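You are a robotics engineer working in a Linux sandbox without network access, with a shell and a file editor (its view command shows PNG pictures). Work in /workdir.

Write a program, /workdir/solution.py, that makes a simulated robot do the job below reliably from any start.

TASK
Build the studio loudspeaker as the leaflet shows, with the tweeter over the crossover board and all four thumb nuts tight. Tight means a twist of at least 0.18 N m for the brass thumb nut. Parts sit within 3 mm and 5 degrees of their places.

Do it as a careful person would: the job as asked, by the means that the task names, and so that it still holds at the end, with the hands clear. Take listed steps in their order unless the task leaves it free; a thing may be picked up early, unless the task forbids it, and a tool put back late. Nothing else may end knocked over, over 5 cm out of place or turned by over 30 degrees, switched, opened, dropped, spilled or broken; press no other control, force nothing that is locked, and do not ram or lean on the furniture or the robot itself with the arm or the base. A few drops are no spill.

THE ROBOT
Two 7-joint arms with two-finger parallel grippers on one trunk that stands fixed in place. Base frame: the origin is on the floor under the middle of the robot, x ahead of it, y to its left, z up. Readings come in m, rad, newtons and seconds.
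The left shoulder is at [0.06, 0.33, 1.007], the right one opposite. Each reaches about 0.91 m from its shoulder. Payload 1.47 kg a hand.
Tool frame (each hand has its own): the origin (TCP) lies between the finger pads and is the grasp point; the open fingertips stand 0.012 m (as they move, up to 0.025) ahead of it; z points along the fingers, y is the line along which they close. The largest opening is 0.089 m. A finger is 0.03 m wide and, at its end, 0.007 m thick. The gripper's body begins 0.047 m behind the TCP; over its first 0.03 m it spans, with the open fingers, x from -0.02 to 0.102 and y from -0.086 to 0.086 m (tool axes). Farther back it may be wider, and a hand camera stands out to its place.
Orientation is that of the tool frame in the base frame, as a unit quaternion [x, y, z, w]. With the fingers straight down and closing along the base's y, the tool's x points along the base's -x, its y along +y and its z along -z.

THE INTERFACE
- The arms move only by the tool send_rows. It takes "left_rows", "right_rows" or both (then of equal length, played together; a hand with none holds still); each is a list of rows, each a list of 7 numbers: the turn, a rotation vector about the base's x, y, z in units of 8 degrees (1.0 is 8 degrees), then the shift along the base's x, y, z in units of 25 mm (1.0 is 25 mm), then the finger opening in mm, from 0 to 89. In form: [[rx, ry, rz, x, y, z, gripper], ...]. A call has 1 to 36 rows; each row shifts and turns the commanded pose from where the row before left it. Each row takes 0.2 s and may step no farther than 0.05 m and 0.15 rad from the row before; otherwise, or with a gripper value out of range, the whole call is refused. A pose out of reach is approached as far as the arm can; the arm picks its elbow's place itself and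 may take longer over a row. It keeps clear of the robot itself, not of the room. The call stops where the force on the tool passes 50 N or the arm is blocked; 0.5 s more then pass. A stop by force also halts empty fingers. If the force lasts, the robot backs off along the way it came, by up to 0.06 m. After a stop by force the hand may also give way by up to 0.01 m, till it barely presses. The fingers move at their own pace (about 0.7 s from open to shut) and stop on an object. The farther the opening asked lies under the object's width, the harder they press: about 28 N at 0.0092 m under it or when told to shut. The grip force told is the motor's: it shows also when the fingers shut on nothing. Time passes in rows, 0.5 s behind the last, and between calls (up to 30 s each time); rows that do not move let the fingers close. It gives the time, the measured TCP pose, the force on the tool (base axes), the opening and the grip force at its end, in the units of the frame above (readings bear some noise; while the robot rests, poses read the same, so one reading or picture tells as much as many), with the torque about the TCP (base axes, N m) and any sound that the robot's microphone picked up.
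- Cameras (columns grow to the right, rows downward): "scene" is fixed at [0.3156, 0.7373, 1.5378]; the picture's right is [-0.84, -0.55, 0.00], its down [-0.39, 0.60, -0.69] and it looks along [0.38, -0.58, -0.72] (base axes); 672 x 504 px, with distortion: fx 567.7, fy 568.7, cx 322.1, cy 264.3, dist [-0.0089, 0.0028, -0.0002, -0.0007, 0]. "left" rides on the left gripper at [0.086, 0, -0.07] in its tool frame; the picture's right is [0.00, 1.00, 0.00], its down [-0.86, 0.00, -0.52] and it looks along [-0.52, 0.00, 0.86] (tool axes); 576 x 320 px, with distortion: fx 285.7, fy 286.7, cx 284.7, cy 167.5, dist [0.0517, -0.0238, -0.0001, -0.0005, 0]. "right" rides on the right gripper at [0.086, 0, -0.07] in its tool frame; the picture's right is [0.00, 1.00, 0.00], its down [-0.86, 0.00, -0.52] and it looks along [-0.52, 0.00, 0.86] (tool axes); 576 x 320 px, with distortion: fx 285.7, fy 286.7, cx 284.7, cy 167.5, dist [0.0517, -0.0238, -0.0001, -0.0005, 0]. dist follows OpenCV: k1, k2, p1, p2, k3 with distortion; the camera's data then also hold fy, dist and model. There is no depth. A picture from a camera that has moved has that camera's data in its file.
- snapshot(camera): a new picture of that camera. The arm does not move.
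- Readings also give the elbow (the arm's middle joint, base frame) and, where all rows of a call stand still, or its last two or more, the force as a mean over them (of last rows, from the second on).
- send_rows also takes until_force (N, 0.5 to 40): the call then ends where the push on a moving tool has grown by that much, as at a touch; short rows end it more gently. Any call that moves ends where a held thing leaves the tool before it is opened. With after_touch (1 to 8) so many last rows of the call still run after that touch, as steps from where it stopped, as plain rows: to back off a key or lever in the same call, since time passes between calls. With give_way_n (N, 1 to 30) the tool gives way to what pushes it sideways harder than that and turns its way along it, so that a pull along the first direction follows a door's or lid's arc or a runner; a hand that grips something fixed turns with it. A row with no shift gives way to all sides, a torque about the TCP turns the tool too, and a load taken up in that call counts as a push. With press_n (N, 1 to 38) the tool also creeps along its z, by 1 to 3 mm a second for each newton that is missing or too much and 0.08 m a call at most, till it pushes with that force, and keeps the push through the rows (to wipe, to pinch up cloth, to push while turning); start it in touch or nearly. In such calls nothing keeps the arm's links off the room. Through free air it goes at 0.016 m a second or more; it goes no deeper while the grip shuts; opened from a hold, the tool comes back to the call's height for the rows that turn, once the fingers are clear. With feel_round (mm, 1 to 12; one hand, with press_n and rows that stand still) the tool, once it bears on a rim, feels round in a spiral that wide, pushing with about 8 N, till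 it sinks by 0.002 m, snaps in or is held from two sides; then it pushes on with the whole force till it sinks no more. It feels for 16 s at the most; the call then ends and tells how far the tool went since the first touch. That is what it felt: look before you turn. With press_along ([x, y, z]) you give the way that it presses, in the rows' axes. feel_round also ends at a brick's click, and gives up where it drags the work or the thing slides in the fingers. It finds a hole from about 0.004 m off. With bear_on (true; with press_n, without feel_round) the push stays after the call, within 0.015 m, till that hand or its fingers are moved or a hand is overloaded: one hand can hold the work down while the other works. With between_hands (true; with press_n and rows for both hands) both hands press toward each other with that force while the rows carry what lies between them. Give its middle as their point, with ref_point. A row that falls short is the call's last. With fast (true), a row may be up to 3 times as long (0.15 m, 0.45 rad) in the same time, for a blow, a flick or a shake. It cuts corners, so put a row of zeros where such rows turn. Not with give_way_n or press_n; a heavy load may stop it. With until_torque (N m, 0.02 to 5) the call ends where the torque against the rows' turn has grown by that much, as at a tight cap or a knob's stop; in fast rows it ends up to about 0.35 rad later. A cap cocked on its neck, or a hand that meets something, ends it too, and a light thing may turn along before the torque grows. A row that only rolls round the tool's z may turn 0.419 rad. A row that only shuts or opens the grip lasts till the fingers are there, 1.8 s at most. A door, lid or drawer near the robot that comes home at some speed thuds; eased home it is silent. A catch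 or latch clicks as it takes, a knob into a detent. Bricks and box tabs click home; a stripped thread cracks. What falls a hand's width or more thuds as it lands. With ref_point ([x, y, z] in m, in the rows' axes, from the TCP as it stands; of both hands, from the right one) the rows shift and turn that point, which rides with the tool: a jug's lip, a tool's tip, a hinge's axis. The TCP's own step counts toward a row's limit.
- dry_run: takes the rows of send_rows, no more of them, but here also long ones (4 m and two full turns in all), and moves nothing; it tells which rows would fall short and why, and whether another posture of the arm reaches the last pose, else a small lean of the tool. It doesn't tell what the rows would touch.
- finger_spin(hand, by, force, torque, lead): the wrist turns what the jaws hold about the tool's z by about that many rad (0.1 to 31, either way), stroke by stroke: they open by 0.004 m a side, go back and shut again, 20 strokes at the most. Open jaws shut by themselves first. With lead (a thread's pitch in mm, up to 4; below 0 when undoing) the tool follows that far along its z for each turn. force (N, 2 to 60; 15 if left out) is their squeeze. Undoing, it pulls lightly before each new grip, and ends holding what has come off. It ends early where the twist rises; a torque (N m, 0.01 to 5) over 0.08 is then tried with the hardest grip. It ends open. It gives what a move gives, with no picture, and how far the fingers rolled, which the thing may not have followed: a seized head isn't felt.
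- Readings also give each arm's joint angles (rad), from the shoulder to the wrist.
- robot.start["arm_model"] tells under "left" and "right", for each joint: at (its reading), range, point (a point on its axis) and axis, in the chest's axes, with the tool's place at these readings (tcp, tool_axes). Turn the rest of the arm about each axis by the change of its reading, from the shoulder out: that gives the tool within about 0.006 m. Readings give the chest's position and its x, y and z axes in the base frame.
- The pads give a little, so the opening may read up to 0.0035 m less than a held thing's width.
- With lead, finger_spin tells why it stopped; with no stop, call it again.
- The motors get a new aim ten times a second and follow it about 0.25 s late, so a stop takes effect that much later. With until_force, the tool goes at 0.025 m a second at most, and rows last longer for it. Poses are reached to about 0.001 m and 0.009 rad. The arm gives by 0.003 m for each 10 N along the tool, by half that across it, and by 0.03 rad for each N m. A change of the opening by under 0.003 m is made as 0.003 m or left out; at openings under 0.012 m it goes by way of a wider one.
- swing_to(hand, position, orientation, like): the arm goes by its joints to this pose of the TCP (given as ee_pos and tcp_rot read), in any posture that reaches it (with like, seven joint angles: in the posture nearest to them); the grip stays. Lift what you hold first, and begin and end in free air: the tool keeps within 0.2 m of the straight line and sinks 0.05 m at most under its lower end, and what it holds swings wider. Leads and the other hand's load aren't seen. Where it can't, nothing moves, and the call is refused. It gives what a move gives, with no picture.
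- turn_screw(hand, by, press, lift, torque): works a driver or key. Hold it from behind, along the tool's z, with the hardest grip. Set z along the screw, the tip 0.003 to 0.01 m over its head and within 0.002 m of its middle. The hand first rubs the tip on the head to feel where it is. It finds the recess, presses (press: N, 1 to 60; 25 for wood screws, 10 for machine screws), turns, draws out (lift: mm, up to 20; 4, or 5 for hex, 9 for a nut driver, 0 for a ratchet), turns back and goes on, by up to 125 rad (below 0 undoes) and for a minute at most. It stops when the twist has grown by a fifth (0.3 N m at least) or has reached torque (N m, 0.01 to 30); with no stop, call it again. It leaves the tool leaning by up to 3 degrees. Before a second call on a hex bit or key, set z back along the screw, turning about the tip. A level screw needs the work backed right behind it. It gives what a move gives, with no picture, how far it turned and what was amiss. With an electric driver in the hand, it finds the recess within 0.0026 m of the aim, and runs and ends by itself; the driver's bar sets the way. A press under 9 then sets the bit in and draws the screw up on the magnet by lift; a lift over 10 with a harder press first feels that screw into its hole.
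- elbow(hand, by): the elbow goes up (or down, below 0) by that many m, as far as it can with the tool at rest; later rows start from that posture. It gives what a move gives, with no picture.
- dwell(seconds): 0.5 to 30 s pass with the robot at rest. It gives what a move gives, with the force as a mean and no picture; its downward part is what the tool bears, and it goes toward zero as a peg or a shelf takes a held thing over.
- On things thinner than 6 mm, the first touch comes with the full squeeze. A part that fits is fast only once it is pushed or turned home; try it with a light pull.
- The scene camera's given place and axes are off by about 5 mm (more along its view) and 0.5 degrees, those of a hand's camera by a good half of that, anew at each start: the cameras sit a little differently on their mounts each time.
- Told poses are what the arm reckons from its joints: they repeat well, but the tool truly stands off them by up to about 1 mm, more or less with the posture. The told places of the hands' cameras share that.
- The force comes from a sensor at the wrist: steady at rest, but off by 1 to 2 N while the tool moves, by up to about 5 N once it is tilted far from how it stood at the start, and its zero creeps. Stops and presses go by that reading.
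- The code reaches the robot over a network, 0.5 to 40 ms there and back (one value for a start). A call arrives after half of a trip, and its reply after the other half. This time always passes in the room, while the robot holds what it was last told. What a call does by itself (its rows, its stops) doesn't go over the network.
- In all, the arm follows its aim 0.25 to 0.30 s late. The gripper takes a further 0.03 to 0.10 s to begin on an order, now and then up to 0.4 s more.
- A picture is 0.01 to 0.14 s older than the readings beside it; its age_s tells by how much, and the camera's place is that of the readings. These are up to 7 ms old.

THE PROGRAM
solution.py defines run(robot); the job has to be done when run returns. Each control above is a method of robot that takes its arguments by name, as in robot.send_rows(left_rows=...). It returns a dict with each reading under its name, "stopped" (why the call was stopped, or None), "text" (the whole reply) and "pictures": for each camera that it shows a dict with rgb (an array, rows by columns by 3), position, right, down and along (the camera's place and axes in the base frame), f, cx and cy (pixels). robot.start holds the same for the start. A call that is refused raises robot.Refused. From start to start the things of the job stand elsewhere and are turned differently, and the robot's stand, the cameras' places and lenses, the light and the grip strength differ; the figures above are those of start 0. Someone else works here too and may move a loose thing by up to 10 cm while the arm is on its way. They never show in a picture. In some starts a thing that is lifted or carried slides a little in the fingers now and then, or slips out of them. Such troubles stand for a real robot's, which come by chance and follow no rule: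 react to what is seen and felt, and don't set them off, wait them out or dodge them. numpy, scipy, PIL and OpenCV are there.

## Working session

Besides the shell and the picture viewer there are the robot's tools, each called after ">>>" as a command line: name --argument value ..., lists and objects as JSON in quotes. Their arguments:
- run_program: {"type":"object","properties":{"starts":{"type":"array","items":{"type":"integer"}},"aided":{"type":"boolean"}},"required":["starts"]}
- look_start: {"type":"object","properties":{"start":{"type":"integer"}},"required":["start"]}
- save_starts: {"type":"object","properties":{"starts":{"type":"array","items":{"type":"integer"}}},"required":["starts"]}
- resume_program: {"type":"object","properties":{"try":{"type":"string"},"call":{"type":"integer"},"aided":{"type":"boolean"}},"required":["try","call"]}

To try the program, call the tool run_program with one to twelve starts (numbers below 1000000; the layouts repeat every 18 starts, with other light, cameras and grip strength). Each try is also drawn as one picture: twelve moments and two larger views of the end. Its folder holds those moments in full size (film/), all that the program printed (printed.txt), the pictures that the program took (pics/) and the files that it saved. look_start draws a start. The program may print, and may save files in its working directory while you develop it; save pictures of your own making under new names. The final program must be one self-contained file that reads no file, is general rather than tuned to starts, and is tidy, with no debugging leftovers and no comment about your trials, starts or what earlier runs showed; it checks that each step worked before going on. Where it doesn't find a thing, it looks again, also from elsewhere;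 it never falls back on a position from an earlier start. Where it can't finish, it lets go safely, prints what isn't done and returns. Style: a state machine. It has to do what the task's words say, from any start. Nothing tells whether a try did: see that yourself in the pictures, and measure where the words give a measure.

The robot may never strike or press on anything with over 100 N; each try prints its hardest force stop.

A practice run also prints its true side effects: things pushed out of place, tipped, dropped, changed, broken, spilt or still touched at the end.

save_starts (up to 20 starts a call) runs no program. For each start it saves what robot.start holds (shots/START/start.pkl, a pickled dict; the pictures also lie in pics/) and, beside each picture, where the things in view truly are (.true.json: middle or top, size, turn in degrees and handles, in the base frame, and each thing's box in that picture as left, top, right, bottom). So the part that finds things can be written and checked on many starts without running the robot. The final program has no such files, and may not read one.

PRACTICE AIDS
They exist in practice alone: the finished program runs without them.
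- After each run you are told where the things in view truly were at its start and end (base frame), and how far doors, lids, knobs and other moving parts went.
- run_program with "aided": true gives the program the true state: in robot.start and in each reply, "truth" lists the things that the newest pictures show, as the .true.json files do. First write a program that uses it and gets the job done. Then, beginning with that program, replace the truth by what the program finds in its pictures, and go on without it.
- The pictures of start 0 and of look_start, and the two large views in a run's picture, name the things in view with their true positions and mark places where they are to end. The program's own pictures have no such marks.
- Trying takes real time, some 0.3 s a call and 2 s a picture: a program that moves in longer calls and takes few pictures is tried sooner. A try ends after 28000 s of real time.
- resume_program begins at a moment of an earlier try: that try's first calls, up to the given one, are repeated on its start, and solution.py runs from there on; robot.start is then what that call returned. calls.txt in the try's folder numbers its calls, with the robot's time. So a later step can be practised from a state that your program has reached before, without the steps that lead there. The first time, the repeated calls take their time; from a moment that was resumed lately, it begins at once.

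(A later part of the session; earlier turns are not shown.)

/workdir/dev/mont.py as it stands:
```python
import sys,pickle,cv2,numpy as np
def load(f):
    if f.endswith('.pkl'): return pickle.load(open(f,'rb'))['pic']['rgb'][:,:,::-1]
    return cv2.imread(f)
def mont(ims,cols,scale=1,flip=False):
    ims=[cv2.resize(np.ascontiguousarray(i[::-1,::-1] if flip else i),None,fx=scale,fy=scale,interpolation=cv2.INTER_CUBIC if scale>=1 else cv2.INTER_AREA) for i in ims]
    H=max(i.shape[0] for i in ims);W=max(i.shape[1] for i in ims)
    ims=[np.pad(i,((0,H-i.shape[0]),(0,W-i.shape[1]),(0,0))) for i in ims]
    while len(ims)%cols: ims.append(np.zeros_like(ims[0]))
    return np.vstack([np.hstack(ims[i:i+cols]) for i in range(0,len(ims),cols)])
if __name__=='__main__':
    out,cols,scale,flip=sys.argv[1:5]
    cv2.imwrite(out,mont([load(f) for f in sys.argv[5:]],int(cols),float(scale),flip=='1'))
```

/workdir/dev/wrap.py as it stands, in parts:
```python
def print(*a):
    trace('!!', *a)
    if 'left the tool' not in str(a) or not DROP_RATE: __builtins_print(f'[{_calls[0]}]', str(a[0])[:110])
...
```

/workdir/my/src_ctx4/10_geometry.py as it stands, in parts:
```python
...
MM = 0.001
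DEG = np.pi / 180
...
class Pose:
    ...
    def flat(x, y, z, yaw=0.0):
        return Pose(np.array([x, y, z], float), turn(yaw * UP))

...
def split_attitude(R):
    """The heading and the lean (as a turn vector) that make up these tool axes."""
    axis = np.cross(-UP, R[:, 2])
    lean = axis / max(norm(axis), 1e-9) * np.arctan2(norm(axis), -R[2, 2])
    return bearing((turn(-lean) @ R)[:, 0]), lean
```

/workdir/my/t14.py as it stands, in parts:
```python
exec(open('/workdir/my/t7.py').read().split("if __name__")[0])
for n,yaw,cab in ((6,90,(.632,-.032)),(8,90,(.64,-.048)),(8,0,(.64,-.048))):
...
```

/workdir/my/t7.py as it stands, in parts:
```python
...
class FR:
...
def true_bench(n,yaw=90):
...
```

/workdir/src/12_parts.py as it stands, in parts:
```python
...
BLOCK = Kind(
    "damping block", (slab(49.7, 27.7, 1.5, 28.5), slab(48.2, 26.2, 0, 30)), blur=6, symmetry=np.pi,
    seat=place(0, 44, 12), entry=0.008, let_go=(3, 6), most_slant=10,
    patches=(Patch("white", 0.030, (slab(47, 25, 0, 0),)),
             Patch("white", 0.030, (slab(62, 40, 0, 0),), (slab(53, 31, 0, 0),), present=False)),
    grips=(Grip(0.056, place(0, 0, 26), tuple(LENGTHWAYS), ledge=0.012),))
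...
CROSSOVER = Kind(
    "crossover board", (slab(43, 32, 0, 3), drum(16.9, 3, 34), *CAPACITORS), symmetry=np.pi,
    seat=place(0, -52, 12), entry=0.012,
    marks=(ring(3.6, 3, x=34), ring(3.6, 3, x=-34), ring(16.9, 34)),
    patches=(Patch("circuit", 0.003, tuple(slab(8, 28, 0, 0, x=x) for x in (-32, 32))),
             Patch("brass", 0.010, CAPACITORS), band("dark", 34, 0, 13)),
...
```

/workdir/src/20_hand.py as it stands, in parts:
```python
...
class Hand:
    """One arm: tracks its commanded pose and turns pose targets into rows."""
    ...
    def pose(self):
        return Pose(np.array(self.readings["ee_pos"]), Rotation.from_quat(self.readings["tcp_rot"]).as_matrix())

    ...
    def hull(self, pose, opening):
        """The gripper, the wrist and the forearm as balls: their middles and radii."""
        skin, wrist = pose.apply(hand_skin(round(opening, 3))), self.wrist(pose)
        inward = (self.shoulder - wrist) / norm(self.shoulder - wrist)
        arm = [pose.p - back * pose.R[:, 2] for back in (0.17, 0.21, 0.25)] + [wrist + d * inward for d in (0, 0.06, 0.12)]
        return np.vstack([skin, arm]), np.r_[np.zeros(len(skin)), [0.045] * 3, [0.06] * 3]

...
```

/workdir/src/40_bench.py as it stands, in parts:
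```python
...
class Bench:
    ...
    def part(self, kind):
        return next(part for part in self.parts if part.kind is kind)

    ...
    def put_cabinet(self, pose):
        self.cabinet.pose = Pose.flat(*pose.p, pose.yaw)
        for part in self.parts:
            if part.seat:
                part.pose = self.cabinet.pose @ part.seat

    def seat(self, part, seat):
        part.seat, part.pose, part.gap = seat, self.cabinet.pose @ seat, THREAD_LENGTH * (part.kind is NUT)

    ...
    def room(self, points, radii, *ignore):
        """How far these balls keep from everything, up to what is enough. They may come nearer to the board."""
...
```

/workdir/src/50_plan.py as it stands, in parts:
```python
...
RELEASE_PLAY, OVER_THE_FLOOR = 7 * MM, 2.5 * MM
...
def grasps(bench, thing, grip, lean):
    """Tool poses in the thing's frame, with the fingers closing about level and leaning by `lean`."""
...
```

```bash
cd /workdir && cat src/60_job.py
```

```text
# ------------------------------------------------------------- the state machine

class State(Enum):
    SURVEY = auto()
    SEARCH = auto()
    CHOOSE = auto()
    TAKE = auto()
    SLIDE = auto()
    SET_DOWN = auto()
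    FIT = auto()
    CHECK = auto()
    RUN_DOWN = auto()
    TIGHTEN = auto()
    RECOVER = auto()
    FINISH = auto()
    DONE = auto()


LOOK_DOWN = attitude(0, CAMERA_TILT, 0)
GOOD_FIT = 0.55
FIXED = 1e-5
# How far a thing may be off what is known of it: three shifts and three turns.
ON_THE_BOARD = np.array([0.01, 0.01, 0.6 * MM, FIXED, FIXED, 0.1])
JUST_LIFTED = np.array([0.4 * MM, 0.5 * MM, 0.15 * MM, 0.002, 0.004, 0.01])
HELD_STILL = np.array([0.05 * MM, 0.1 * MM, 0.05 * MM, FIXED, FIXED, FIXED])
SLID_IN_THE_FINGERS = np.array([3 * MM, 0.3 * MM, 4 * MM, 0.005, 0.08, 0.01])
IN_ITS_SEAT = np.array([3 * MM, 3 * MM, 2 * MM, 0.03, 0.03, 0.05])
ON_ITS_STUD = np.array([2 * MM, 2 * MM, 4 * MM, FIXED, FIXED, FIXED])

SQUEEZE = 0.012              # how far under a thing's width the fingers are sent
RUN_DOWN_GAP = 0.8 * MM      # a nut is left this loose until all four are on, or the face plate would tilt
NEARLY_DOWN = 2.2 * MM
TWISTS = (0.26, 0.23, 0.21)  # N m; the lower ones where the fingers slip before the first is reached
CROSSWISE = (0, 3, 1, 2)
MOST_TROUBLES, MOST_STEPS = 16, 400


class Assembly:
    def __init__(self, robot):
        self.robot = robot
        self.hands = [Hand(robot, "left"), Hand(robot, "right")]
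        self.hand = self.hands[0]        # the one that is at work
        self.bench = Bench()
        self.move = None
        self.steps = 0
        self.searches = 0
        self.troubles = 0
        self.tightenings = 0
        self.tight_in_a_row = 0
        self.state = State.SURVEY

    def run(self):
        steps = {State.SURVEY: self.survey, State.SEARCH: self.search, State.CHOOSE: self.choose,
                 State.TAKE: self.take, State.SLIDE: self.slide, State.SET_DOWN: self.set_down,
                 State.FIT: self.fit, State.CHECK: self.check, State.RUN_DOWN: self.run_down,
                 State.TIGHTEN: self.tighten, State.RECOVER: self.recover, State.FINISH: self.finish}
        while self.state is not State.DONE:
            checkpoint(self)  #D
            self.steps += 1
            try:
                self.state = steps[self.state]()
            except (Trouble, self.robot.Refused) as trouble:
                print(f"{self.state.name.lower()}: {trouble}")
                self.troubles += 1
                if self.state is State.FINISH:
                    self.state = State.DONE
                else:
                    self.state = State.RECOVER if self.troubles < MOST_TROUBLES + 4 else State.FINISH

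    # -- states

    def survey(self):
        """Finds the kit, and learns from the two plates how each camera sits on its hand."""
        bench, pictures = self.bench, []
        for hand in self.hands:
            hand.straighten()
            for y in (0.08, 0.27, 0.43):
                hand.go(Pose(np.array([0.58, y * hand.sign, hand.drawn_in.p[2]]), LOOK_DOWN))
                pictures.append(hand.picture())
        overhead = Overhead(pictures, (0.68, 0), (0.27, 0.68), 5 * MM)
        height = min(np.arange(0.62, 0.88, 0.01), key=lambda z: overhead.disagreement("board", z))
        plates = [bench.part(kind) for kind in (BAFFLE, FACE_PLATE)]
        for plate in plates:
            for _, guess in overhead.candidates(plate.kind, height, 1):
                plate.pose = guess
        if not all(plate.pose for plate in plates):
            raise Trouble("the plates are not in sight")
        for hand, plate in zip(self.hands, sorted(plates, key=lambda plate: -plate.pose.p[1])):
            self.calibrate(hand, plate, [picture for picture in pictures if picture.hand is hand])
        height = np.mean([plate.pose.p[2] for plate in plates]) - PLATE_RISER
        middle = np.mean([plate.pose.p for plate in plates], 0)
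        guess = Pose.flat(*middle[:2], height, plates[0].pose.yaw) @ place(-80, 0, 0)
        bench.board.pose = fit_edges(KIT_BOARD, guess, pictures, screens=[plate.body() for plate in plates]).pose
        trace("board", bench.board.pose.p, bench.board.pose.yaw)  #D
        bench.search(pictures)
        return State.SEARCH

    def search(self):
        """Looks from more places for whatever has not been found."""
        bench, pictures = self.bench, []
        for thing in bench.missing:
            if thing.last_seen is not None:
                self.look_around(thing, thing.last_seen)
        for ahead, aside in ((0.105, 0.10), (-0.08, 0.12), (-0.08, 0.36), (0.09, 0.36)):
            if not bench.missing:
                self.searches = 0
                return State.CHOOSE
            for hand in self.hands:
                offset = 0.03 * level(2.4 * self.searches) * bool(self.searches)
                point = bench.board.pose.apply((ahead, aside * hand.sign, 0.26)) + offset
                self.travel(hand, hand.nearest(Pose(point, LOOK_DOWN)))
                pictures.append(hand.picture())
            bench.search(pictures)
        self.searches += 1
        if bench.missing and self.searches >= 3:
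            return State.FINISH
        return State.SEARCH

    def choose(self):
        """Decides on the next move: making room first, then the leaflet's steps in their order."""
        bench, self.move = self.bench, None
        if self.troubles > MOST_TROUBLES or self.steps > MOST_STEPS:
            return State.FINISH
        if bench.missing:
            return State.SEARCH
        if any(part.gap > NEARLY_DOWN for part in bench.parts):
            return State.RUN_DOWN
        if not bench.loose:
            return State.FINISH if self.all_tight or self.tightenings >= 32 else State.TIGHTEN
        self.move = plan_next(bench, self.hands)
        if not self.move:
            print("no way to go on was found")
            return State.FINISH
        trace(describe(self.move))  #D
        return State.TAKE

    def take(self):
        """Looks at the thing again from above and from close by, then grips it."""
        bench, move = self.bench, self.move
        hand, thing, kind = move.hand, move.thing, move.thing.kind
        if abs(hand.readings["joint angles"][2]) > MOST_TWIST:
            trace("  twisted", np.array(hand.readings["joint angles"]))  #D
            self.travel(hand, hand.drawn_in)
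            hand.straighten()
        if move.seat and kind in PLATES:
            self.travel(hand, lifted(bench, move, move.target))
            self.look_at_work([hand.picture()])
        self.travel(hand, lifted(bench, move, thing.pose))
        pictures = [hand.picture()]
        if not self.look_again(thing, pictures):
            return State.CHOOSE
        hand.opening_aim = move.grip.width + move.grip.play
        top = thing.pose.apply(kind.rims)[:, 2].max() if kind is not CABINET else thing.pose.p[2] + 0.086
        clearance = top + 0.012 - (thing.pose @ move.grasp).apply(hand_skin(move.grip.width))[:, 2].min()
        hand.play([hand.aim] * 2)
        hand.go(*hand.downward((thing.pose @ move.grasp).raised(clearance)), speed=0.025)
        pictures.append(hand.picture())
        if not self.look_again(thing, pictures):
            return State.CHOOSE
        tool = thing.pose @ move.grasp
        hand.settle(tool.raised(clearance), 0.7 * MM)
        if hand.lower(clearance, 5) > 3 * MM:
            raise Trouble(f"the fingers met something on their way to the {kind.name}")
        across = hand.pose.R[:, 1]
        move.grasp = thing.pose.shifted(across * ((hand.pose.p - tool.p) @ across)).inverse() @ hand.pose
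        hand.set_opening(move.grip.width - SQUEEZE)
        trace("  grip", hand.opening, hand.readings["grip_force"], hand.force, (hand.pose.p - tool.p) / MM, np.array(hand.readings["joint angles"][:3]))  #D
        if not self.holds():
            raise Trouble(f"the fingers did not close on the {kind.name}")
        if move.route:
            return State.SLIDE
        move.held, thing.failed = True, ()
        hand.go(hand.aim.raised(0.012), speed=0.006)
        return State.FIT if move.seat else State.SET_DOWN

    def slide(self):
        """Draws the cabinet over the board by its near wall."""
        move, hand, cabinet = self.move, self.hand, self.bench.cabinet
        start = hand.aim
        stopped = hand.move(*(start.shifted(pose.p - move.route[0].p) for pose in move.route[1:]),
                            speed=0.005, until_force=20)
        trace("  slid", stopped, hand.force)  #D
        end = hand.pose @ move.grasp.inverse()
        self.bench.put_cabinet(Pose.flat(*end.p[:2], cabinet.pose.p[2], end.yaw))
        self.let_go(0.02)
        self.look_again(cabinet, [hand.picture()])
        if stopped:
            raise Trouble("the cabinet met something on its way")
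        return State.CHOOSE

    def set_down(self):
        """Puts the held thing on the board."""
        move, hand, thing = self.move, self.hand, self.move.thing
        self.carry((move.target @ move.grasp).raised(0.015))
        self.look_at_load(JUST_LIFTED)
        hand.go(*hand.downward((move.target @ move.grasp).raised(0.010)), speed=0.015)
        left = hand.lower(0.014, 2.5)
        trace("  set down", left, hand.force)  #D
        thing.pose = move.target
        self.let_go(move.grip.play)
        self.look_again(thing, [hand.picture()])
        return State.CHOOSE

    def fit(self):
        """Lines the held part up with its place and lowers it home; it is let go only there."""
        move, thing = self.move, self.move.thing
        for _ in range(3):
            self.carry(lifted(self.bench, move, move.target))
            self.line_up()
            if self.insert():
                self.bench.seat(thing, move.seat)
                self.let_go(RELEASE_PLAY)
                return State.CHOOSE if thing.kind is NUT else State.CHECK
        raise Trouble(f"the {thing.kind.name} does not go into its place")

    def check(self):
        """Looks from all sides whether the part that was let go sits in its place."""
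        bench, thing = self.bench, self.move.thing
        pictures = self.pictures_of(self.hand, bench.cabinet.pose.apply(thing.seat.p) + UP * thing.kind.height, 3)
        if thing.kind not in PLATES:
            self.look_at_work(pictures)
        fit = fit_edges(thing.kind, thing.pose, pictures, IN_ITS_SEAT, screens=bench.screens(thing))
        off = thing.pose.inverse() @ fit.pose
        trace("  check", round(fit.quality, 2), fit.count, off.p / MM, turn_vector(off.R) / DEG)  #D
        for picture in pictures: shown(picture, thing.kind, fit.pose, bench.screens(thing))  #D
        return State.CHOOSE

    def run_down(self):
        """Spins a nut that was put on its stud down to just over the face plate."""
        nut = max(self.bench.parts, key=lambda part: part.gap)
        pose = self.look_at_nut(nut)
        if nut.gap > NEARLY_DOWN:
            self.screw(pose, min(nut.gap, THREAD_LENGTH) - RUN_DOWN_GAP)
        return State.CHOOSE

    def tighten(self):
        """Tightens one nut. They are taken crosswise, round after round, since each can ease the others."""
        seat = NUT_SEATS[CROSSWISE[self.tightenings % 4]]
        nut = next(part for part in self.bench.parts if part.seat is seat)
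        in_a_row, self.tight_in_a_row = self.tight_in_a_row, 0
        self.tightenings += 1
        pose = self.look_at_nut(nut)
        if self.screw(pose, max(nut.gap, 0) + 2 * THREAD_PITCH, torque=TWISTS[min(nut.slips, 2)]):
            self.tight_in_a_row = in_a_row + (nut.gap < NEARLY_DOWN)
        else:
            nut.slips += 1
        return State.CHOOSE

    def recover(self):
        """Puts back what the hand still holds, or else frees the hand and finds out where the thing now lies."""
        hand, move = self.hand, self.move
        if not self.bench.board.pose:
            return State.FINISH
        hand.aim = hand.pose
        if move and move.held and self.holds():
            if move.target is not move.thing.pose:
                move.seat, move.target = None, move.thing.pose
                return State.SET_DOWN
            hand.lower(hand.pose.p[2] - self.bench.board.pose.p[2], 3)
        if move and move.held:
            move.thing.pose, move.thing.last_seen = None, (hand.pose @ move.grasp.inverse()).p
        elif move and not move.thing.seat:
            move.thing.failed += (hand.pose.R,)
        self.move = None
        hand.set_opening(hand.opening + RELEASE_PLAY)
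        self.withdraw()
        return State.CHOOSE

    def finish(self):
        """Takes the hands away, and tells what is not done."""
        for part in self.bench.loose:
            print(f"not done: the {part.kind.name} is not in its place")
        if not self.all_tight:
            print("not done: the thumb nuts are not all tight")
        for hand in self.hands if self.bench.board.pose else ():
            self.travel(hand, hand.parked)
        return State.DONE

    @property
    def all_tight(self):
        return self.tightenings >= 12 and self.tight_in_a_row >= 8

    # -- moving

    def travel(self, hand, target, opening=WIDE_OPEN):
        """Moves an empty hand over everything to the target, with the other hand out of its way."""
        other = self.hand
        if other is not hand and norm(other.aim.p - other.parked.p) > 0.01:
            other.go(*self.over_everything(other, other.parked))
        self.hand, way = hand, self.over_everything(hand, target)
        if norm(way[0].p - hand.aim.p) > 5 * MM:
            hand.go(way.pop(0))
        hand.opening_aim = opening
        hand.go(*way)

    def carry(self, target):
        way = low_way(self.bench, self.move, target)
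        trace("  carry", " ".join(f"{(lowest(self.move, tool @ self.move.grasp.inverse()) - self.bench.board.pose.p[2]) / MM:.0f}" for tool in way[::3]))  #D
        if way[0].p[2] > self.hand.aim.p[2] + 2 * MM:
            self.hand.go(way[0], speed=0.02)
        self.hand.go(*way[1:], target, speed=0.026)

    def over_everything(self, hand, target):
        lowest = hand.aim.apply(hand_skin(round(hand.opening_aim, 3)))[:, 2].min()
        start = hand.aim.raised(max(self.bench.safe_height - lowest, 0))
        if start.p[2] > target.p[2]:
            return [start, hand.nearest(target.at_height(start.p[2])), target]
        return [start, hand.nearest(start.at_height(min(target.p[2], start.p[2] + 0.04))), target]

    def holds(self):
        return abs(self.hand.opening - self.move.grip.width) < 0.6 * SQUEEZE + 2 * MM

    def let_go(self, play):
        self.move.held = False
        self.hand.set_opening(max(self.hand.opening, self.move.grip.width) + play)
        self.withdraw()

    def withdraw(self):
        hand = self.hand
        hand.go(hand.aim.raised(0.02), speed=0.008)
        hand.go(self.over_everything(hand, hand.aim)[0], speed=0.025)
        hand.set_opening(WIDE_OPEN)

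    def line_up(self):
        """Brings the held part to just over its place, by pictures that show them both."""
        move, hand, kind = self.move, self.hand, self.move.thing.kind
        pictures = []
        for _ in range(5):
            pictures.append(self.look_at_load(HELD_STILL if pictures else JUST_LIFTED))
            if kind not in PLATES and len(pictures) <= 2:
                self.look_at_work(pictures)
            seat = self.bench.cabinet.pose @ move.seat
            move.target = min(turned(kind, seat), key=lambda pose: abs(wrap(pose.yaw - move.target.yaw)))
            tool = (move.target @ move.grasp).raised(kind.entry + 5 * MM)
            miss, twist = tool.p - hand.pose.p, turn_vector(tool.R @ hand.pose.R.T)
            trace("  align", miss / MM, twist / DEG)  #D
            if abs(miss[2]) < 2 * MM and norm(miss[:2]) < 0.5 * MM and norm(twist) < 0.6 * DEG:
                return
            hand.go(*hand.downward(tool), speed=0.015)
            hand.settle(tool, 0.3 * MM)

    def insert(self):
        """Lowers the held part, feeling for the way in if it meets a rim. Returns whether it went home."""
        move, hand = self.move, self.hand
        deepest, deep_enough = (move.target @ move.grasp).p[2] + MM * np.array(move.thing.kind.let_go)
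        hand.lower(hand.pose.p[2] - deepest, 4)
        trace("  short by", (hand.pose.p[2] - (move.target @ move.grasp).p[2]) / MM, hand.force, (hand.pose.p - (move.target @ move.grasp).p)[:2] / MM)  #D
        if hand.pose.p[2] > deep_enough:
            hand.play([hand.aim] * 2, press_n=8, press_along=[0, 0, -1], feel_round=3)
            trace("  felt; short by", (hand.pose.p[2] - (move.target @ move.grasp).p[2]) / MM, hand.force, (hand.pose.p - (move.target @ move.grasp).p)[:2] / MM)  #D
        if not self.holds():
            raise Trouble(f"the {move.thing.kind.name} has slipped out")
        return hand.pose.p[2] < deep_enough

    def screw(self, pose, travel, **limit):
        """Screws the nut at `pose` down by `travel` at most. Returns whether the twist rose to the limit."""
        hand, angle = self.hand, 2 * np.pi * travel / THREAD_PITCH
        grip = nut_grip(hand, pose)
        hand.opening_aim = NUT.grips[0].width + 0.014
        hand.play([hand.aim] * 2)
        hand.settle(grip.raised(0.014), 0.4 * MM)
        if hand.lower(0.014, 5) > 3 * MM:
            raise Trouble("the fingers met something on their way to a nut")
        for _ in range(3):
            reply = hand.spin(min(angle, 31), lead=THREAD_PITCH / MM, **limit)
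            trace("  spun", reply["fingers rolled"], reply["strokes"], limit, hand.readings["wrist_torque"], (hand.pose.p - grip.p) / MM, reply["t"])  #D
            angle -= reply["fingers rolled"]
            if reply["stopped"] or angle < 0.5:
                break
        hand.go(hand.aim.raised(0.025), speed=0.01)
        hand.unwind()
        return "torque asked" in (reply["stopped"] or "")

    # -- looking

    def calibrate(self, hand, plate, pictures):
        free = [0.02, 0.02, 0.02, FIXED, FIXED, 0.3]
        plate.pose = fit_edges(plate.kind, plate.pose, pictures, free, spans=(9, 7, 5, 3)).pose
        for heading, lean, back, up in ((-90, 0, 0.025, 0.13), (0, 28, 0, 0.12), (0, 0, 0.025, 0.11), (90, 0, 0.025, 0.13)):
            view = Pose(plate.pose.p + (-back, 0, up), attitude(heading * DEG * hand.sign, lean * DEG, 0))
            hand.go(hand.nearest(view))
            pictures.append(hand.picture())
        hand.go(hand.aim.at_height(hand.parked.p[2] - 0.06).shifted((-0.06, 0, 0)), hand.parked)
        fit = fit_edges(plate.kind, plate.pose, pictures, [*free[:3], 0.004, 0.004, 0.3],
                        spans=(12, 9, 7, 5, 3, 2, 2), calibrate=True)
        trace("calibrated", fit.quality, fit.pose.p, hand.mount_error / MM)  #D
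        if fit.quality < GOOD_FIT:
            raise Trouble(f"the {plate.kind.name} is not where it seemed to be")
        plate.pose = Pose.flat(*fit.pose.p, fit.pose.yaw)

    def pictures_of(self, hand, point, count):
        pictures = []
        for tool in viewpoints(self.bench, hand, point, count):
            self.travel(hand, tool)
            pictures.append(hand.picture())
        return pictures

    def look_around(self, thing, point):
        """Looks from all sides for a thing that has come down near a point."""
        bench, thing.last_seen = self.bench, None
        point = np.r_[point[:2], bench.top(point) + 0.015]
        hand = max(self.hands, key=lambda hand: hand.spare_reach(Pose(point, FINGERS_DOWN)))
        pictures = self.pictures_of(hand, point, 4)
        note_drop(thing, point, pictures)  #D
        thing.pose = first(bench.sightings(thing, pictures, point, (0.12, 0.12)))

    def look_again(self, thing, pictures):
        """Refines where a thing lies. Returns whether it is still where it was thought to be."""
        bench, old = self.bench, thing.pose
        fit = fit_edges(thing.kind, old, pictures, ON_THE_BOARD, screens=bench.screens(thing), spans=(10, 7, 5, 3, 2))
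        trace("  look again", round(fit.quality, 2), round(fit.worst, 2), fit.count, (fit.pose.p - old.p) / MM, round(wrap(fit.pose.yaw - old.yaw) / DEG, 2))  #D
        shown(pictures[-1], thing.kind, fit.pose, bench.screens(thing))  #D
        there = fit.quality > GOOD_FIT and fit.worst > 0.7 * GOOD_FIT
        pose = fit.pose if there else first(bench.sightings(thing, pictures[-1:], old.p, (0.14, 0.14)))
        if thing is bench.cabinet and pose:
            bench.put_cabinet(pose)
        thing.pose, thing.last_seen = pose, old.p
        return there and norm(pose.p - old.p) < 6 * MM

    def look_at_load(self, freedom):
        """Takes a picture and measures in it how the held thing sits in the fingers."""
        move, kind, picture = self.move, self.move.thing.kind, self.hand.picture()
        if not self.holds():
            raise Trouble(f"the {kind.name} has slipped out")
        tool, screens = picture.tool, self.bench.screens(move.thing)
        expected = tool @ move.grasp.inverse()
        fit = fit_edges(kind, expected, [picture], freedom, tool.R, screens, spans=(5, 3, 2, 2))
        slid = max((fit_edges(kind, expected.raised(-drop), [picture], SLID_IN_THE_FINGERS, tool.R, screens, (10, 7, 5, 3, 2, 2))
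                    for drop in (0, 3 * MM, 7 * MM)), key=lambda fit: fit.quality)
        far = norm(fit.pose.apply(kind.middle) - expected.apply(kind.middle)) > 1.8 * MM
        for f in (fit, slid): trace("  load", round(f.quality, 2), f.count, tool.R.T @ (f.pose.apply(kind.middle) - expected.apply(kind.middle)) / MM, tool.R.T @ turn_vector(f.pose.R @ expected.R.T) / DEG)  #D
        if slid.quality > max(fit.quality + (0 if far else 0.2), GOOD_FIT):
            fit = slid
            trace("  SLID")  #D
        shown(picture, kind, fit.pose, screens)  #D
        if fit.quality > GOOD_FIT:
            move.grasp = fit.pose.inverse() @ tool
        picture.load = [(tool @ move.grasp.inverse(), kind.solids)]
        return picture

    def look_at_work(self, pictures):
        """Measures where the cabinet stands, by the uppermost edges of what is built."""
        bench = self.bench
        top = next((part for part in (bench.part(FACE_PLATE), bench.part(BAFFLE)) if part.seat), bench.cabinet)
        screens = bench.screens(top, *(part for part in bench.loose if self.move and part is self.move.thing))
        fit = fit_edges(top.kind, top.pose, pictures, ON_THE_BOARD, screens=screens, spans=(10, 7, 5, 3, 2))
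        trace("  work", round(fit.quality, 2), fit.count, (fit.pose.p - top.pose.p) / MM, round(wrap(fit.pose.yaw - top.pose.yaw) / DEG, 2))  #D
        shown(pictures[-1], top.kind, fit.pose, screens)  #D
        if fit.quality > GOOD_FIT and fit.count > 40:
            bench.put_cabinet(fit.pose @ top.pose.inverse() @ bench.cabinet.pose)

    def look_at_nut(self, nut):
        """Measures from two sides how high a nut stands on its stud. Returns its pose, with a hand over it."""
        bench, pictures = self.bench, []
        hand = max(self.hands, key=lambda hand: hand.spare_reach(nut_grip(hand, nut.pose)))
        over = nut_grip(hand, nut.pose).at_height(bench.safe_height + 0.022)
        inward = np.sign(wrap(bearing(bench.cabinet.pose.p - over.p) - bearing(over.p - hand.shoulder)))
        for aside in (-100 * DEG * inward, 0):
            self.travel(hand, Pose(over.p, turn(aside * UP) @ over.R), 0.06)
            pictures.append(hand.picture())
        self.look_at_work(pictures)
        fit = max((fit_edges(NUT, nut.pose.raised(gap), pictures, ON_ITS_STUD, screens=bench.screens(nut, bench.cabinet))
                   for gap in (0, 3 * MM, 6 * MM, 12 * MM)), key=lambda fit: fit.quality)
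        trace("  nut", round(fit.quality, 2), round(fit.worst, 2), fit.count, (fit.pose.p - nut.pose.p) / MM)  #D
        for picture in pictures: shown(picture, NUT, fit.pose)  #D
        if fit.quality < 0.7 * GOOD_FIT or norm((fit.pose.p - nut.pose.p)[:2]) > 4 * MM:
            nut.pose, nut.seat, nut.gap, nut.last_seen = None, None, 0.0, nut.pose.p
            raise Trouble("a nut is not on its stud")
        nut.gap = fit.pose.p[2] - nut.pose.p[2]
        return fit.pose


def run(robot):
    Assembly(robot).run()
```

```bash
cd /workdir && cat dev/trace.py; echo ------; cat dev/wrap.py; echo ------; cat build.py; echo -----; cat my/t7.py; echo ----; cat dev/off.py
```

```text
import pickle, base64, zlib, os, time
np.set_printoptions(precision=4, suppress=True, linewidth=170)
_lines = []; _pics = []; _states = {}; _calls = [0]; _shown = []
QUIET = True
def trace(*a):
    _lines.append(f'[{_calls[0]}] ' + ' '.join(np.array2string(x, precision=4 if np.abs(x).max() < 1.1 and x.size and abs(x.flat[0]) > .3 else 2) if isinstance(x, np.ndarray) else f'{x:.4g}' if isinstance(x, float) else str(x) for x in a))
    if not QUIET: __builtins_print(_lines[-1])
__builtins_print = print
def describe(m):
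    a = split_attitude((m.thing.pose @ m.grasp).R); c = split_attitude((m.target @ m.grasp).R)
    return (f'{"FIT" if m.seat else "SLIDE" if m.route else "RELAY"} {m.thing.kind.name} ({m.thing.pose.p[0]:.3f},{m.thing.pose.p[1]:.3f},t{m.thing.pose.tilt/DEG:.0f}) {m.hand.side} '
            f'h{a[0]/DEG:.0f}/{norm(a[1])/DEG:.0f}>h{c[0]/DEG:.0f}/{norm(c[1])/DEG:.0f} ease {m.ease*1e3:.1f} to ({m.target.p[0]:.3f},{m.target.p[1]:.3f},t{m.target.tilt/DEG:.0f})')
def shown(picture, kind, pose, screens=()):
    s = picture.edges(kind, pose, screens)
    for t in sorted(getattr(picture, 'entry', {}).get('truth') or [], key=lambda t: norm(t['centre'] - pose.p)):
        if kind.name in t['name']:
            _lines[-1] += f"   ERR {np.round((pose.apply(UP * (.124 if kind is CABINET else kind.height) / 2) - t['centre']) / MM, 1)} t{t['tilt']}"; break
    if hasattr(picture, 'entry'): picture.entry['dots'].append(picture.project(pose.apply(s[:, :3]))); picture.entry['fits'].append((kind.name, pose.p, pose.R))
KINDS = {k.name: k for k in (KIT_BOARD, CABINET, *LEAFLET_ORDER)}
def _enc(x):
    if isinstance(x, Pose): return ('P', x.p, x.R, next((i for i, s in enumerate(NUT_SEATS) if s is x), None))
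    if isinstance(x, Grip): return ('G', *[(k.name, k.grips.index(x)) for k in KINDS.values() if x in k.grips][0])
    if isinstance(x, (list, tuple)): return ('L', [_enc(v) for v in x])
    return ('V', x)
def _dec(x):
    if x[0] == 'P': return NUT_SEATS[x[3]] if x[3] is not None else Pose(x[1], x[2])
    if x[0] == 'G': return KINDS[x[1]].grips[x[2]]
    if x[0] == 'L': return [_dec(v) for v in x[1]]
    return x[1]
def checkpoint(job):
    b = job.bench; things = [b.board, b.cabinet, *b.parts]; m = job.move
    _states[_calls[0], job.state.name] = dict(
        things=[{k: _enc(v) for k, v in vars(t).items() if k != 'kind'} for t in things],
        hands=[{k: _enc(v) for k, v in vars(h).items() if k not in ('robot',)} for h in pickle_hands(job)],
        move=m and dict({k: _enc(v) for k, v in vars(m).items() if k not in ('hand', 'thing')}, hand=job.hands.index(m.hand), thing=things.index(m.thing)),
        job={k: v for k, v in vars(job).items() if isinstance(v, (int, float))}, state=job.state.name)
    _states[_calls[0], job.state.name] = pickle.loads(pickle.dumps(_states[_calls[0], job.state.name]))
    trace('==', job.state.name)
    if STOP(job): job.state = State.DONE; raise StopIteration
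def pickle_hands(job): return job.hands
def STOP(job): return False
def restore(job, s):
    b = job.bench; things = [b.board, b.cabinet, *b.parts]
    for t, d in zip(things, s['things']):
        for k, v in d.items(): setattr(t, k, _dec(v))
    for h, d in zip(job.hands, s['hands']):
        for k, v in d.items(): setattr(h, k, _dec(v))
    if s['move']:
        d = dict(s['move']); hand, thing = job.hands[d.pop('hand')], things[d.pop('thing')]
        job.move = Move(hand=hand, thing=thing, **{k: _dec(v) for k, v in d.items()})
    vars(job).update(s['job']); job.state = State[s['state']]
------
def print(*a):
    trace('!!', *a)
    if 'left the tool' not in str(a) or not DROP_RATE: __builtins_print(f'[{_calls[0]}]', str(a[0])[:110])
DROP_RATE = 0.0; DROP_SEED = 0; DROP_KINDS = None
class Counting:
    def __init__(s, robot, start=None):
        s.r = robot; s.start = start or robot.start; s.Refused = robot.Refused; s.job = None; s.move = None; s.left = None
        s.rng = np.random.default_rng([DROP_SEED, int(1e4 * abs(s.start['left_ee_pos'][0])), int(1e4 * abs(s.start['right_ee_pos'][1]))])
    def test_drop(s, kw):
        """practice only: lets go in mid-carry so that the recovery can be tested"""
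        m = s.job.move
        if not (DROP_RATE and m and m.held and s.job.state in (State.TAKE, State.FIT, State.SET_DOWN)): return None
        if m is not s.move:
            s.move = m; way = norm(m.target.p - m.thing.pose.p) + (.16 if m.seat else .03)
            s.left = s.rng.uniform(0, way) if s.rng.random() < DROP_RATE and (not DROP_KINDS or m.thing.kind.name in DROP_KINDS) else np.inf
        key = m.hand.side + '_rows'; rows = kw.get(key)
        if not rows or len(kw) > 1: return None
        for i, row in enumerate(rows):
            s.left -= norm(np.array(row[3:6])) * ROW_SHIFT
            if s.left < 0:
                s.left = np.inf; wide = min(m.hand.opening / MM + 7, 89)
                reply = dict(s.r.send_rows(**{key: [*rows[:i], [*row[:6], wide], [0] * 6 + [wide], [0] * 6 + [wide], [0] * 6 + [max(row[6], 12.5) if row[6] > 12 else row[6]]]}))
                reply['stopped'] = 'TEST: the held thing left the tool'
                return reply
    def __getattr__(s, name):
        def call(**kw):
            _calls[0] += 1
            reply = name == 'send_rows' and s.test_drop(kw) or getattr(s.r, name)(**kw)
            if reply.get('stopped') and 'as much as was asked' not in reply['stopped'] or name == 'finger_spin' or 'feel_round' in kw: trace('    ~', name, reply.get('stopped'), '|', reply['text'].split(']]')[-1].split('truth')[0][:TEXT].replace('\n', ' ; ') if not reply.get('stopped') else '')
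            if reply.get('truth') is not None: _truth[:] = [reply['truth']]
            return reply
        return call
TEXT = 600
RESUME = None
def EXPERIMENT(job): job.run()
def run(robot):
    import traceback
    t0 = time.process_time()
    try:
        if RESUME:
            call, start, state = pickle.loads(zlib.decompress(base64.b64decode(RESUME)))
            _calls[0] = call
            job = Assembly(Counting(robot, {**start, **robot.start})); restore(job, state)
        else:
            job = Assembly(Counting(robot))
        job.robot.job = job
        EXPERIMENT(job)
    except StopIteration: pass
    except Exception: __builtins_print(traceback.format_exc()[-1500:])
    __builtins_print('calls', _calls[0], 'pics', len(_pics), 'cpu', round(time.process_time() - t0))
    open('trace.txt', 'w').write('\n'.join(_lines) + '\n')
    pickle.dump(_pics, open('log.pkl', 'wb')); pickle.dump(_states, open('states.pkl', 'wb'))
------
"""build.py final | dev [extra.py] [--resume RUN CALL]"""
import os,sys,glob,pickle,zlib,base64,re
src=''.join(open(f).read() for f in sorted(glob.glob('/workdir/src/*.py')))
a=sys.argv[1:]
if a[0]=='final':
    src=''.join(l for l in src.splitlines(True) if not l.rstrip().endswith('#D'))
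else:
    src+=open('/workdir/dev/trace.py').read()+open('/workdir/dev/wrap.py').read()
    if '--resume' in a:
        i=a.index('--resume'); run,call=a[i+1],int(a[i+2]); a=a[:i]
        S=pickle.load(open(f'/workdir/runs/{run}/states.pkl','rb')); key=[k for k in S if k[0]==call and k[1].startswith(os.environ.get('S',''))][0]
        n=int(re.search(r'start(\d+)',run).group(1))%18
        st=pickle.load(open(f'/workdir/shots/{n}/start.pkl','rb')); st={k:v for k,v in st.items() if k!='pictures'}
        src+=f"RESUME = {base64.b64encode(zlib.compress(pickle.dumps((call,st,S[key])))).decode()!r}\n"; print(key)
    for f in a[1:]: src+=open(f).read()
open('/workdir/solution.py','w').write(src); compile(src,'s','exec')
-----
exec(open('/workdir/dev/off.py').read())
class FR:
    def __init__(s,n): s.start=pickle.load(open(f'/workdir/shots/{n}/start.pkl','rb'))
KN={'baffle board':BAFFLE,'loudspeaker face plate':FACE_PLATE,'woofer':WOOFER,'damping block':BLOCK,'crossover board':CROSSOVER,'tweeter':TWEETER,'bass port tube':PORT,'brass thumb nut':NUT}
def true_bench(n,yaw=90):
    b=Bench(); b.board.pose=Pose.flat(.655,Y0[n],.752); b.cabinet.pose=Pose.flat(.717,Y0[n],.752)
    T=truth(n)
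    if n==2: T.append(dict(name='brass thumb nut',centre=[.76,-.175,.76],foot_top_z=[.752,.77],yaw=0,tilt=0))
    if n==17: T.append(dict(name='brass thumb nut',centre=[.815,.062,.76],foot_top_z=[.752,.77],yaw=0,tilt=0))
    for t in T:
        if t['name'] in KN:
            th=next(p for p in b.parts if p.kind is KN[t['name']] and not p.pose); th.pose=tpose(t)
            if t['tilt']>45: th.pose=NUT.stood(turn(yaw*DEG*UP)@turn((0,t['tilt']*DEG,0))).shifted(np.r_[th.pose.p[:2],b.floor(th.pose.p)])
    return b
def desc(m):
    a=split_attitude((m.thing.pose@m.grasp).R); c=split_attitude((m.target@m.grasp).R)
    return f'{m.thing.kind.name[:5]}:{m.hand.side[0]} h{a[0]/DEG:.0f}/{m.lean/DEG:.0f}>h{c[0]/DEG:.0f}/{norm(c[1])/DEG:.0f} e{m.ease*1e3:.0f}'+('' if m.seat else f' to({m.target.p[0]:.2f},{m.target.p[1]:.2f},t{m.target.tilt/DEG:.0f})')
def simulate(b,hands,steps=30):
    out=[]; t0=time.time()
    for _ in range(steps):
        if not b.loose: break
        m=plan_next(b,hands)
        if not m: out.append('STUCK '+b.loose[0].kind.name); break
        if m.route: b.put_cabinet(m.route[-1]); out.append(f'slide {m.route[-1].p[0]:.3f},{m.route[-1].p[1]-b.board.pose.p[1]:+.3f} reach {stud_reach(hands,m.route[-1])*1e3:.0f}'); continue
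        if not m.seat or m.ease<9*MM or os.environ.get('V'): out.append(('' if m.seat else 'relay ')+desc(m))
        m.thing.pose=m.target; m.thing.seat=m.seat
    return out,time.time()-t0
if __name__=='__main__':
  for n in map(int,sys.argv[1:]):
    r=FR(n); hands=[Hand(r,s) for s in('left','right')]; b=true_bench(n)
    out,t=simulate(b,hands)
    print(n,f'{t:.0f}s',' | '.join(out),flush=True)
----
import glob,pickle,json,sys,time,os
src="".join(open(f).read() for f in sorted(glob.glob("/workdir/src/*.py"))+["/workdir/dev/trace.py"])
exec(compile(src,'src','exec'),globals())
sys.path.insert(0,'/workdir/dev')
from mont import mont
np.set_printoptions(precision=4, suppress=True, linewidth=170)
class FakeHand:
    def __init__(s,side): s.side=side; s.mount_error=np.zeros(6); s.balance=(0.0,0.0,np.log(85)); s.board_z=None; s.sign=1 if side=='left' else -1
def load(run,use_mount=False):
    log=pickle.load(open(f'/workdir/runs/{run}/log.pkl','rb'))
    H={s:FakeHand(s) for s in ('left','right')}; out=[]
    for e in log:
        h=H[e['side']]; h.pose=Pose(e['p'],e['R']); h.opening=e['opening']
        if use_mount: h.mount_error=e['mount']; h.board_z=e['board_z']
        p=Picture(e['data'],h); p.tag=e['tag']; p.entry=e; out.append(p)
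    return H,out
def truth(n):
    T={}
    for f in glob.glob(f'/workdir/shots/{n%18}/pics/*.true.json'):
        for t in json.load(open(f))['things']:
            T[(t['name'],tuple(t['centre']))]=t
    T=list(T.values()); y0=Y0[n%18]
    for name,c,z in (('loudspeaker cabinet',(.717,y0,.814),(.752,.876)),('baffle board',(.735,y0+.275,.774),(.768,.78)),('loudspeaker face plate',(.735,y0-.275,.772),(.768,.776))):
        if not any(t['name']==name for t in T): T.append(dict(name=name,centre=list(c),yaw=-90,tilt=0,foot_top_z=z))
    return T
Y0={}
for y,ns in ((.12,(0,1,13)),(.07,(7,8,17)),(.02,(3,4,5,6,11,12,15,16)),(-.03,(2,9,14)),(-.08,(10,))):
    for n in ns: Y0[n]=y
def tpose(t): return Pose.flat(t['centre'][0],t['centre'][1],t['foot_top_z'][0],np.radians(t['yaw']+90))
def bgr(p): return np.ascontiguousarray(np.asarray(p.data['rgb'])[:,:,::-1])
def overlay(p,items,scale=2,screens=(),crop=None):
    im=cv2.resize(bgr(p),None,fx=scale,fy=scale,interpolation=cv2.INTER_CUBIC)
    for kind,pose in items:
        s=p.edges(kind,pose,screens)
        for uv in p.project(pose.apply(s[:,:3])):
            cv2.circle(im,tuple(np.round(((uv+0.5)*scale-0.5)*16).astype(int)),8,(0,0,255),-1,cv2.LINE_AA,4)
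    if crop is not None:
        c=(p.project(np.array(crop[0]))*scale).astype(int); r=crop[1]*scale
        im=np.pad(im,((r,r),(r,r),(0,0)))[c[1]:c[1]+2*r,c[0]:c[0]+2*r]
    return im
def bytag(P,*tags): return [next(p for p in P if p.tag==t) for t in tags]
def snaps(run,names,hand):
    out=[]
    for nm in names:
        d=pickle.load(open(f'/workdir/runs/{run}/snap_{nm}.pkl','rb')); r=d['rep']; s=hand.side
        if s+'_ee_pos' not in r: continue
        hand.pose=Pose(np.array(r[s+'_ee_pos']),Rotation.from_quat(r[s+'_tcp_rot']).as_matrix()); hand.opening=r[s+'_opening']
        if norm(hand.pose.p-d['pic']['position'])>.13: continue
        p=Picture(d['pic'],hand); p.tag=nm; out.append(p)
    return out
def zoom(p,items,centre,r,size=420,screens=(),gamma=.6):
    im=overlay(p,[],4,crop=(centre,r)); im=(255*(im/255)**gamma).astype(np.uint8)
    c=(p.project(np.array(centre))*4).astype(int)-4*r; k=size/im.shape[0]; im=cv2.resize(im,(size,size),interpolation=cv2.INTER_CUBIC)
    for kind,pose in items:
        s=p.edges(kind,pose,screens)
        for uv in p.project(pose.apply(s[:,:3])): cv2.circle(im,tuple(np.round((((uv+.5)*4-c)*k-.5)*16).astype(int)),12,(0,0,255),-1,cv2.LINE_AA,4)
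    return im
def fit_model(make,params,groups,free,rounds=4,sig=2.0):
    """make(**params)->Kind; groups: [[pose,pictures,screens,freedom]]"""
    from scipy.optimize import least_squares
    names=list(free); x0=np.array([params[k] for k in names],float)
    for it in range(rounds):
        kind=make(**params); M=[]
        for gi,(pose,pics,screens,fr) in enumerate(groups):
            for p in pics:
                s=p.edges(kind,pose,screens)
                if not len(s): continue
                px,ac,fo=p.find_edges(pose.apply(s[:,:3]),s[:,3:]@pose.R.T,[5,4,3,2,2,2][it])
                eye=pose.local(p.camera.p)
                def allp(k):
                    o=k.solids if k.outline is None else k.outline
                    return np.vstack([np.zeros((0,6)),*k.marks,*k.sunk_marks,*[e for so in o for e in (so.rims(),so.flanks(eye))]])[:,:3]
                A=allp(kind); idx=np.argmin(norm(s[fo,None,:3]-A[None]),1); J=[]
                for k in names:
                    for d in (.01,-.01):
                        B=allp(make(**{**params,k:params[k]+d}))
                        if B.shape==A.shape: break
                    J.append((B-A)[idx]/d)
                M.append((gi,p,A[idx],np.array(J),px[fo],ac[fo]))
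        cur=np.array([params[k] for k in names])
        def res(x):
            d=x[:len(names)]; G=x[len(names):].reshape(-1,6)
            r=[((p.project(groups[gi][0].nudged(G[gi]*groups[gi][3]).apply(A+np.einsum('k,knj->nj',d,J)))-px)*ac).sum(1) for gi,p,A,J,px,ac in M]
            return np.concatenate(r+[(cur+d-x0)/sig,G.ravel()])
        r=least_squares(res,np.zeros(len(names)+6*len(groups)),loss='soft_l1',f_scale=.3)
        params={**params,**dict(zip(names,cur+r.x[:len(names)]))}
        for g,d in zip(groups,r.x[len(names):].reshape(-1,6)): g[0]=g[0].nudged(d*g[3])
    sd=np.sqrt(np.diag(np.linalg.pinv(r.jac.T@r.jac)))*.5
    print({k:f'{params[k]:.2f}±{e:.2f}' for k,e in zip(names,sd)},'med res',np.median(np.abs(r.fun)).round(2))
    for g in groups: print('   ',g[0].p,round(g[0].yaw/DEG,2))
    return make(**params)
def topview(b,k=700):
    im=np.full((int(.62*k),int(1.2*k),3),255,np.uint8); y0=b.board.pose.p[1]
    uv=lambda p:np.stack([(y0+.6-p[...,1])*k,(1.0-p[...,0])*k],-1).astype(np.int32)
    for th in [b.board,*b.things()]:
        for s in th.kind.solids:
            for q in uv(th.pose.apply(s.rims()[:,:3])): cv2.circle(im,tuple(q),0,(0,140,0) if th is b.board else (0,0,200) if th.kind is NUT else (90,40,0),-1)
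        if th is not b.board: cv2.putText(im,th.kind.name[:3],tuple(uv(th.pose.p)),0,.4,(0,0,0))
    for y in(.33,-.33): cv2.circle(im,tuple(uv(np.array([.06,y]))),int(.714*k),(200,120,200),1)
    return im
```

```bash
cd /workdir && cat > my/t21.py <<'EOF'
exec(open('/workdir/my/t7.py').read().split("if __name__")[0])
n=3; r=FR(n); hands=[Hand(r,s) for s in('left','right')]; b=true_bench(n)
b.put_cabinet(Pose.flat(.62,0,.752))
for p in b.parts: p.pose=None
b.seat(b.part(BLOCK),BLOCK.seat)
th=b.part(CROSSOVER); th.pose=b.cabinet.pose@CROSSOVER.seat
for lean in (0,8,16):
  out=[]
  for g in grasps(b,th,CROSSOVER.grips[0],lean*DEG):
    tool=th.pose@g; out.append((round(split_attitude(tool.R)[0]/DEG), round(b.room(*hands[1].hull(tool,.034+RELEASE_PLAY),th)/MM,1)))
  print(lean,tool.p,out)
EOF
python3 my/t21.py; grep -h "FIT cross\|short by" runs/02[01]_start*/trace.txt | grep -A1 "FIT cross" | head -40
```

```text
0 [ 0.62   -0.052   0.8074] [(0, np.float64(-5.0)), (15, np.float64(-5.6)), (30, np.float64(-4.2)), (45, np.float64(-2.2)), (60, np.float64(-1.0)), (75, np.float64(-1.4)), (90, np.float64(-1.4)), (105, np.float64(-1.4)), (120, np.float64(-1.0)), (135, np.float64(-2.2)), (150, np.float64(-4.2)), (165, np.float64(-5.6)), (-180, np.float64(-5.0)), (-165, np.float64(-5.6)), (-150, np.float64(-4.2)), (-135, np.float64(-2.2)), (-120, np.float64(-1.0)), (-105, np.float64(-1.4)), (-90, np.float64(-1.4)), (-75, np.float64(-1.4)), (-60, np.float64(-1.0)), (-45, np.float64(-2.2)), (-30, np.float64(-4.2)), (-15, np.float64(-5.6))]
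8 [ 0.6174 -0.0513  0.8072] [(0, np.float64(-5.0)), (15, np.float64(-5.7)), (30, np.float64(-4.9)), (45, np.float64(-3.5)), (60, np.float64(-3.5)), (75, np.float64(-3.5)), (90, np.float64(-3.2)), (105, np.float64(-3.5)), (120, np.float64(-3.5)), (135, np.float64(-3.5)), (150, np.float64(-4.9)), (165, np.float64(-5.7)), (-180, np.float64(-5.0)), (-165, np.float64(-4.8)), (-150, np.float64(-1.8)), (-135, np.float64(-2.3)), (-120, np.float64(-3.5)), (-105, np.float64(-3.5)), (-90, np.float64(-3.2)), (-75, np.float64(-3.5)), (-60, np.float64(-3.5)), (-45, np.float64(-2.3)), (-30, np.float64(-1.8)), (-15, np.float64(-4.8))]
16 [ 0.6148 -0.0506  0.8067] [(0, np.float64(-5.0)), (15, np.float64(-5.7)), (30, np.float64(-5.1)), (45, np.float64(-5.5)), (60, np.float64(-5.8)), (75, np.float64(-4.9)), (90, np.float64(-3.2)), (105, np.float64(-4.9)), (120, np.float64(-5.8)), (135, np.float64(-5.5)), (150, np.float64(-5.1)), (165, np.float64(-5.7)), (-180, np.float64(-5.0)), (-165, np.float64(-5.4)), (-150, np.float64(-4.2)), (-135, np.float64(-2.9)), (-120, np.float64(-4.6)), (-105, np.float64(-4.9)), (-90, np.float64(-3.2)), (-75, np.float64(-4.9)), (-60, np.float64(-4.6)), (-45, np.float64(-2.9)), (-30, np.float64(-4.2)), (-15, np.float64(-5.4))]
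[170] FIT crossover board (0.548,0.111,t0) right h46/0>h60/0 ease 12.4 to (0.605,-0.174,t0)
[187]   short by -0.3934 [-0.2 -0.3  0.2] [0.7843 0.091 ]
--
[140] FIT crossover board (0.578,0.248,t0) left h8/0>h-60/0 ease 12.4 to (0.645,-0.028,t0)
[165]   short by 0.5258 [-0.7  0.8  0. ] [ 0.5916 -0.0782]
--
[62] FIT crossover board (0.584,-0.093,t0) right h-42/8>h60/8 ease 6.8 to (0.717,-0.081,t0)
[85]   short by -0.1309 [-0.2  0.  -0.1] [-0.3483  0.1332]
--
[106] FIT crossover board (0.505,0.233,t0) left h-6/8>h-89/8 ease 10.2 to (0.646,-0.053,t0)
[125]   short by 0.674 [0.1 0.3 0.6] [0.7323 0.3587]
--
[97] FIT crossover board (0.563,0.219,t0) left h-60/0>h-60/0 ease 11.6 to (0.636,-0.045,t0)
[118]   short by 0.4286 [-0.6  0.3  0.7] [ 0.7554 -0.2485]
--
[113] FIT crossover board (0.534,0.279,t0) left h1/8>h-90/8 ease 10.2 to (0.652,-0.044,t0)
[138]   short by 0.5861 [-0.1 -0.6  0.6] [ 0.4445 -0.6326]
--
[108] FIT crossover board (0.573,0.242,t0) left h-40/8>h-90/8 ease 10.1 to (0.639,-0.054,t0)
[130] FIT crossover board (0.571,0.240,t0) left h-40/8>h-90/8 ease 10.0 to (0.639,-0.054,t0)
[152]   short by 0.06582 [0.5 0.6 0.2] [ 0.8318 -0.1011]
--
[109] FIT crossover board (0.509,0.288,t0) left h19/0>h-60/0 ease 12.5 to (0.644,-0.028,t0)
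[126]   short by 0.3284 [-0.3 -0.1  0.6] [0.6833 0.0545]
--
[133] FIT crossover board (0.550,0.187,t0) right h57/8>h90/8 ease 9.7 to (0.629,-0.100,t0)
[150]   short by 0.5661 [-0.3  0.3  0. ] [0.4628 0.2824]
```

```bash
cd /workdir && grep -n "_picture\b\|_logged\|_truth" runs/022_start0/solution.py | head; awk '/^_picture = /,/^def print/' runs/022_start0/solution.py; cat dev/sub.py
```

```text
1702:_picture = Hand.picture; _truth = []
1703:def _logged(self):
1704:    p = _picture(self)
1706:    p.entry['truth'] = _truth[0] if _truth else None
1709:Hand.picture = _logged
1719:            if reply.get('truth') is not None: _truth[:] = [reply['truth']]
_picture = Hand.picture; _truth = []
def _logged(self):
    p = _picture(self)
    p.entry = dict(data=p.data, side=self.side, p=p.tool.p, R=p.tool.R, opening=p.opening, tag=_calls[0], mount=self.mount_error.copy(), dots=[], fits=[], board_z=None)
    p.entry['truth'] = _truth[0] if _truth else None
    _pics.append(p.entry)
    return p
Hand.picture = _logged
def print(*a):
def sub(f,*pairs):
    f='/workdir/'+f; s=open(f).read()
    for a,b in zip(pairs[::2],pairs[1::2]):
        assert s.count(a)==1,(a,s.count(a)); s=s.replace(a,b)
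    open(f,'w').write(s)
```

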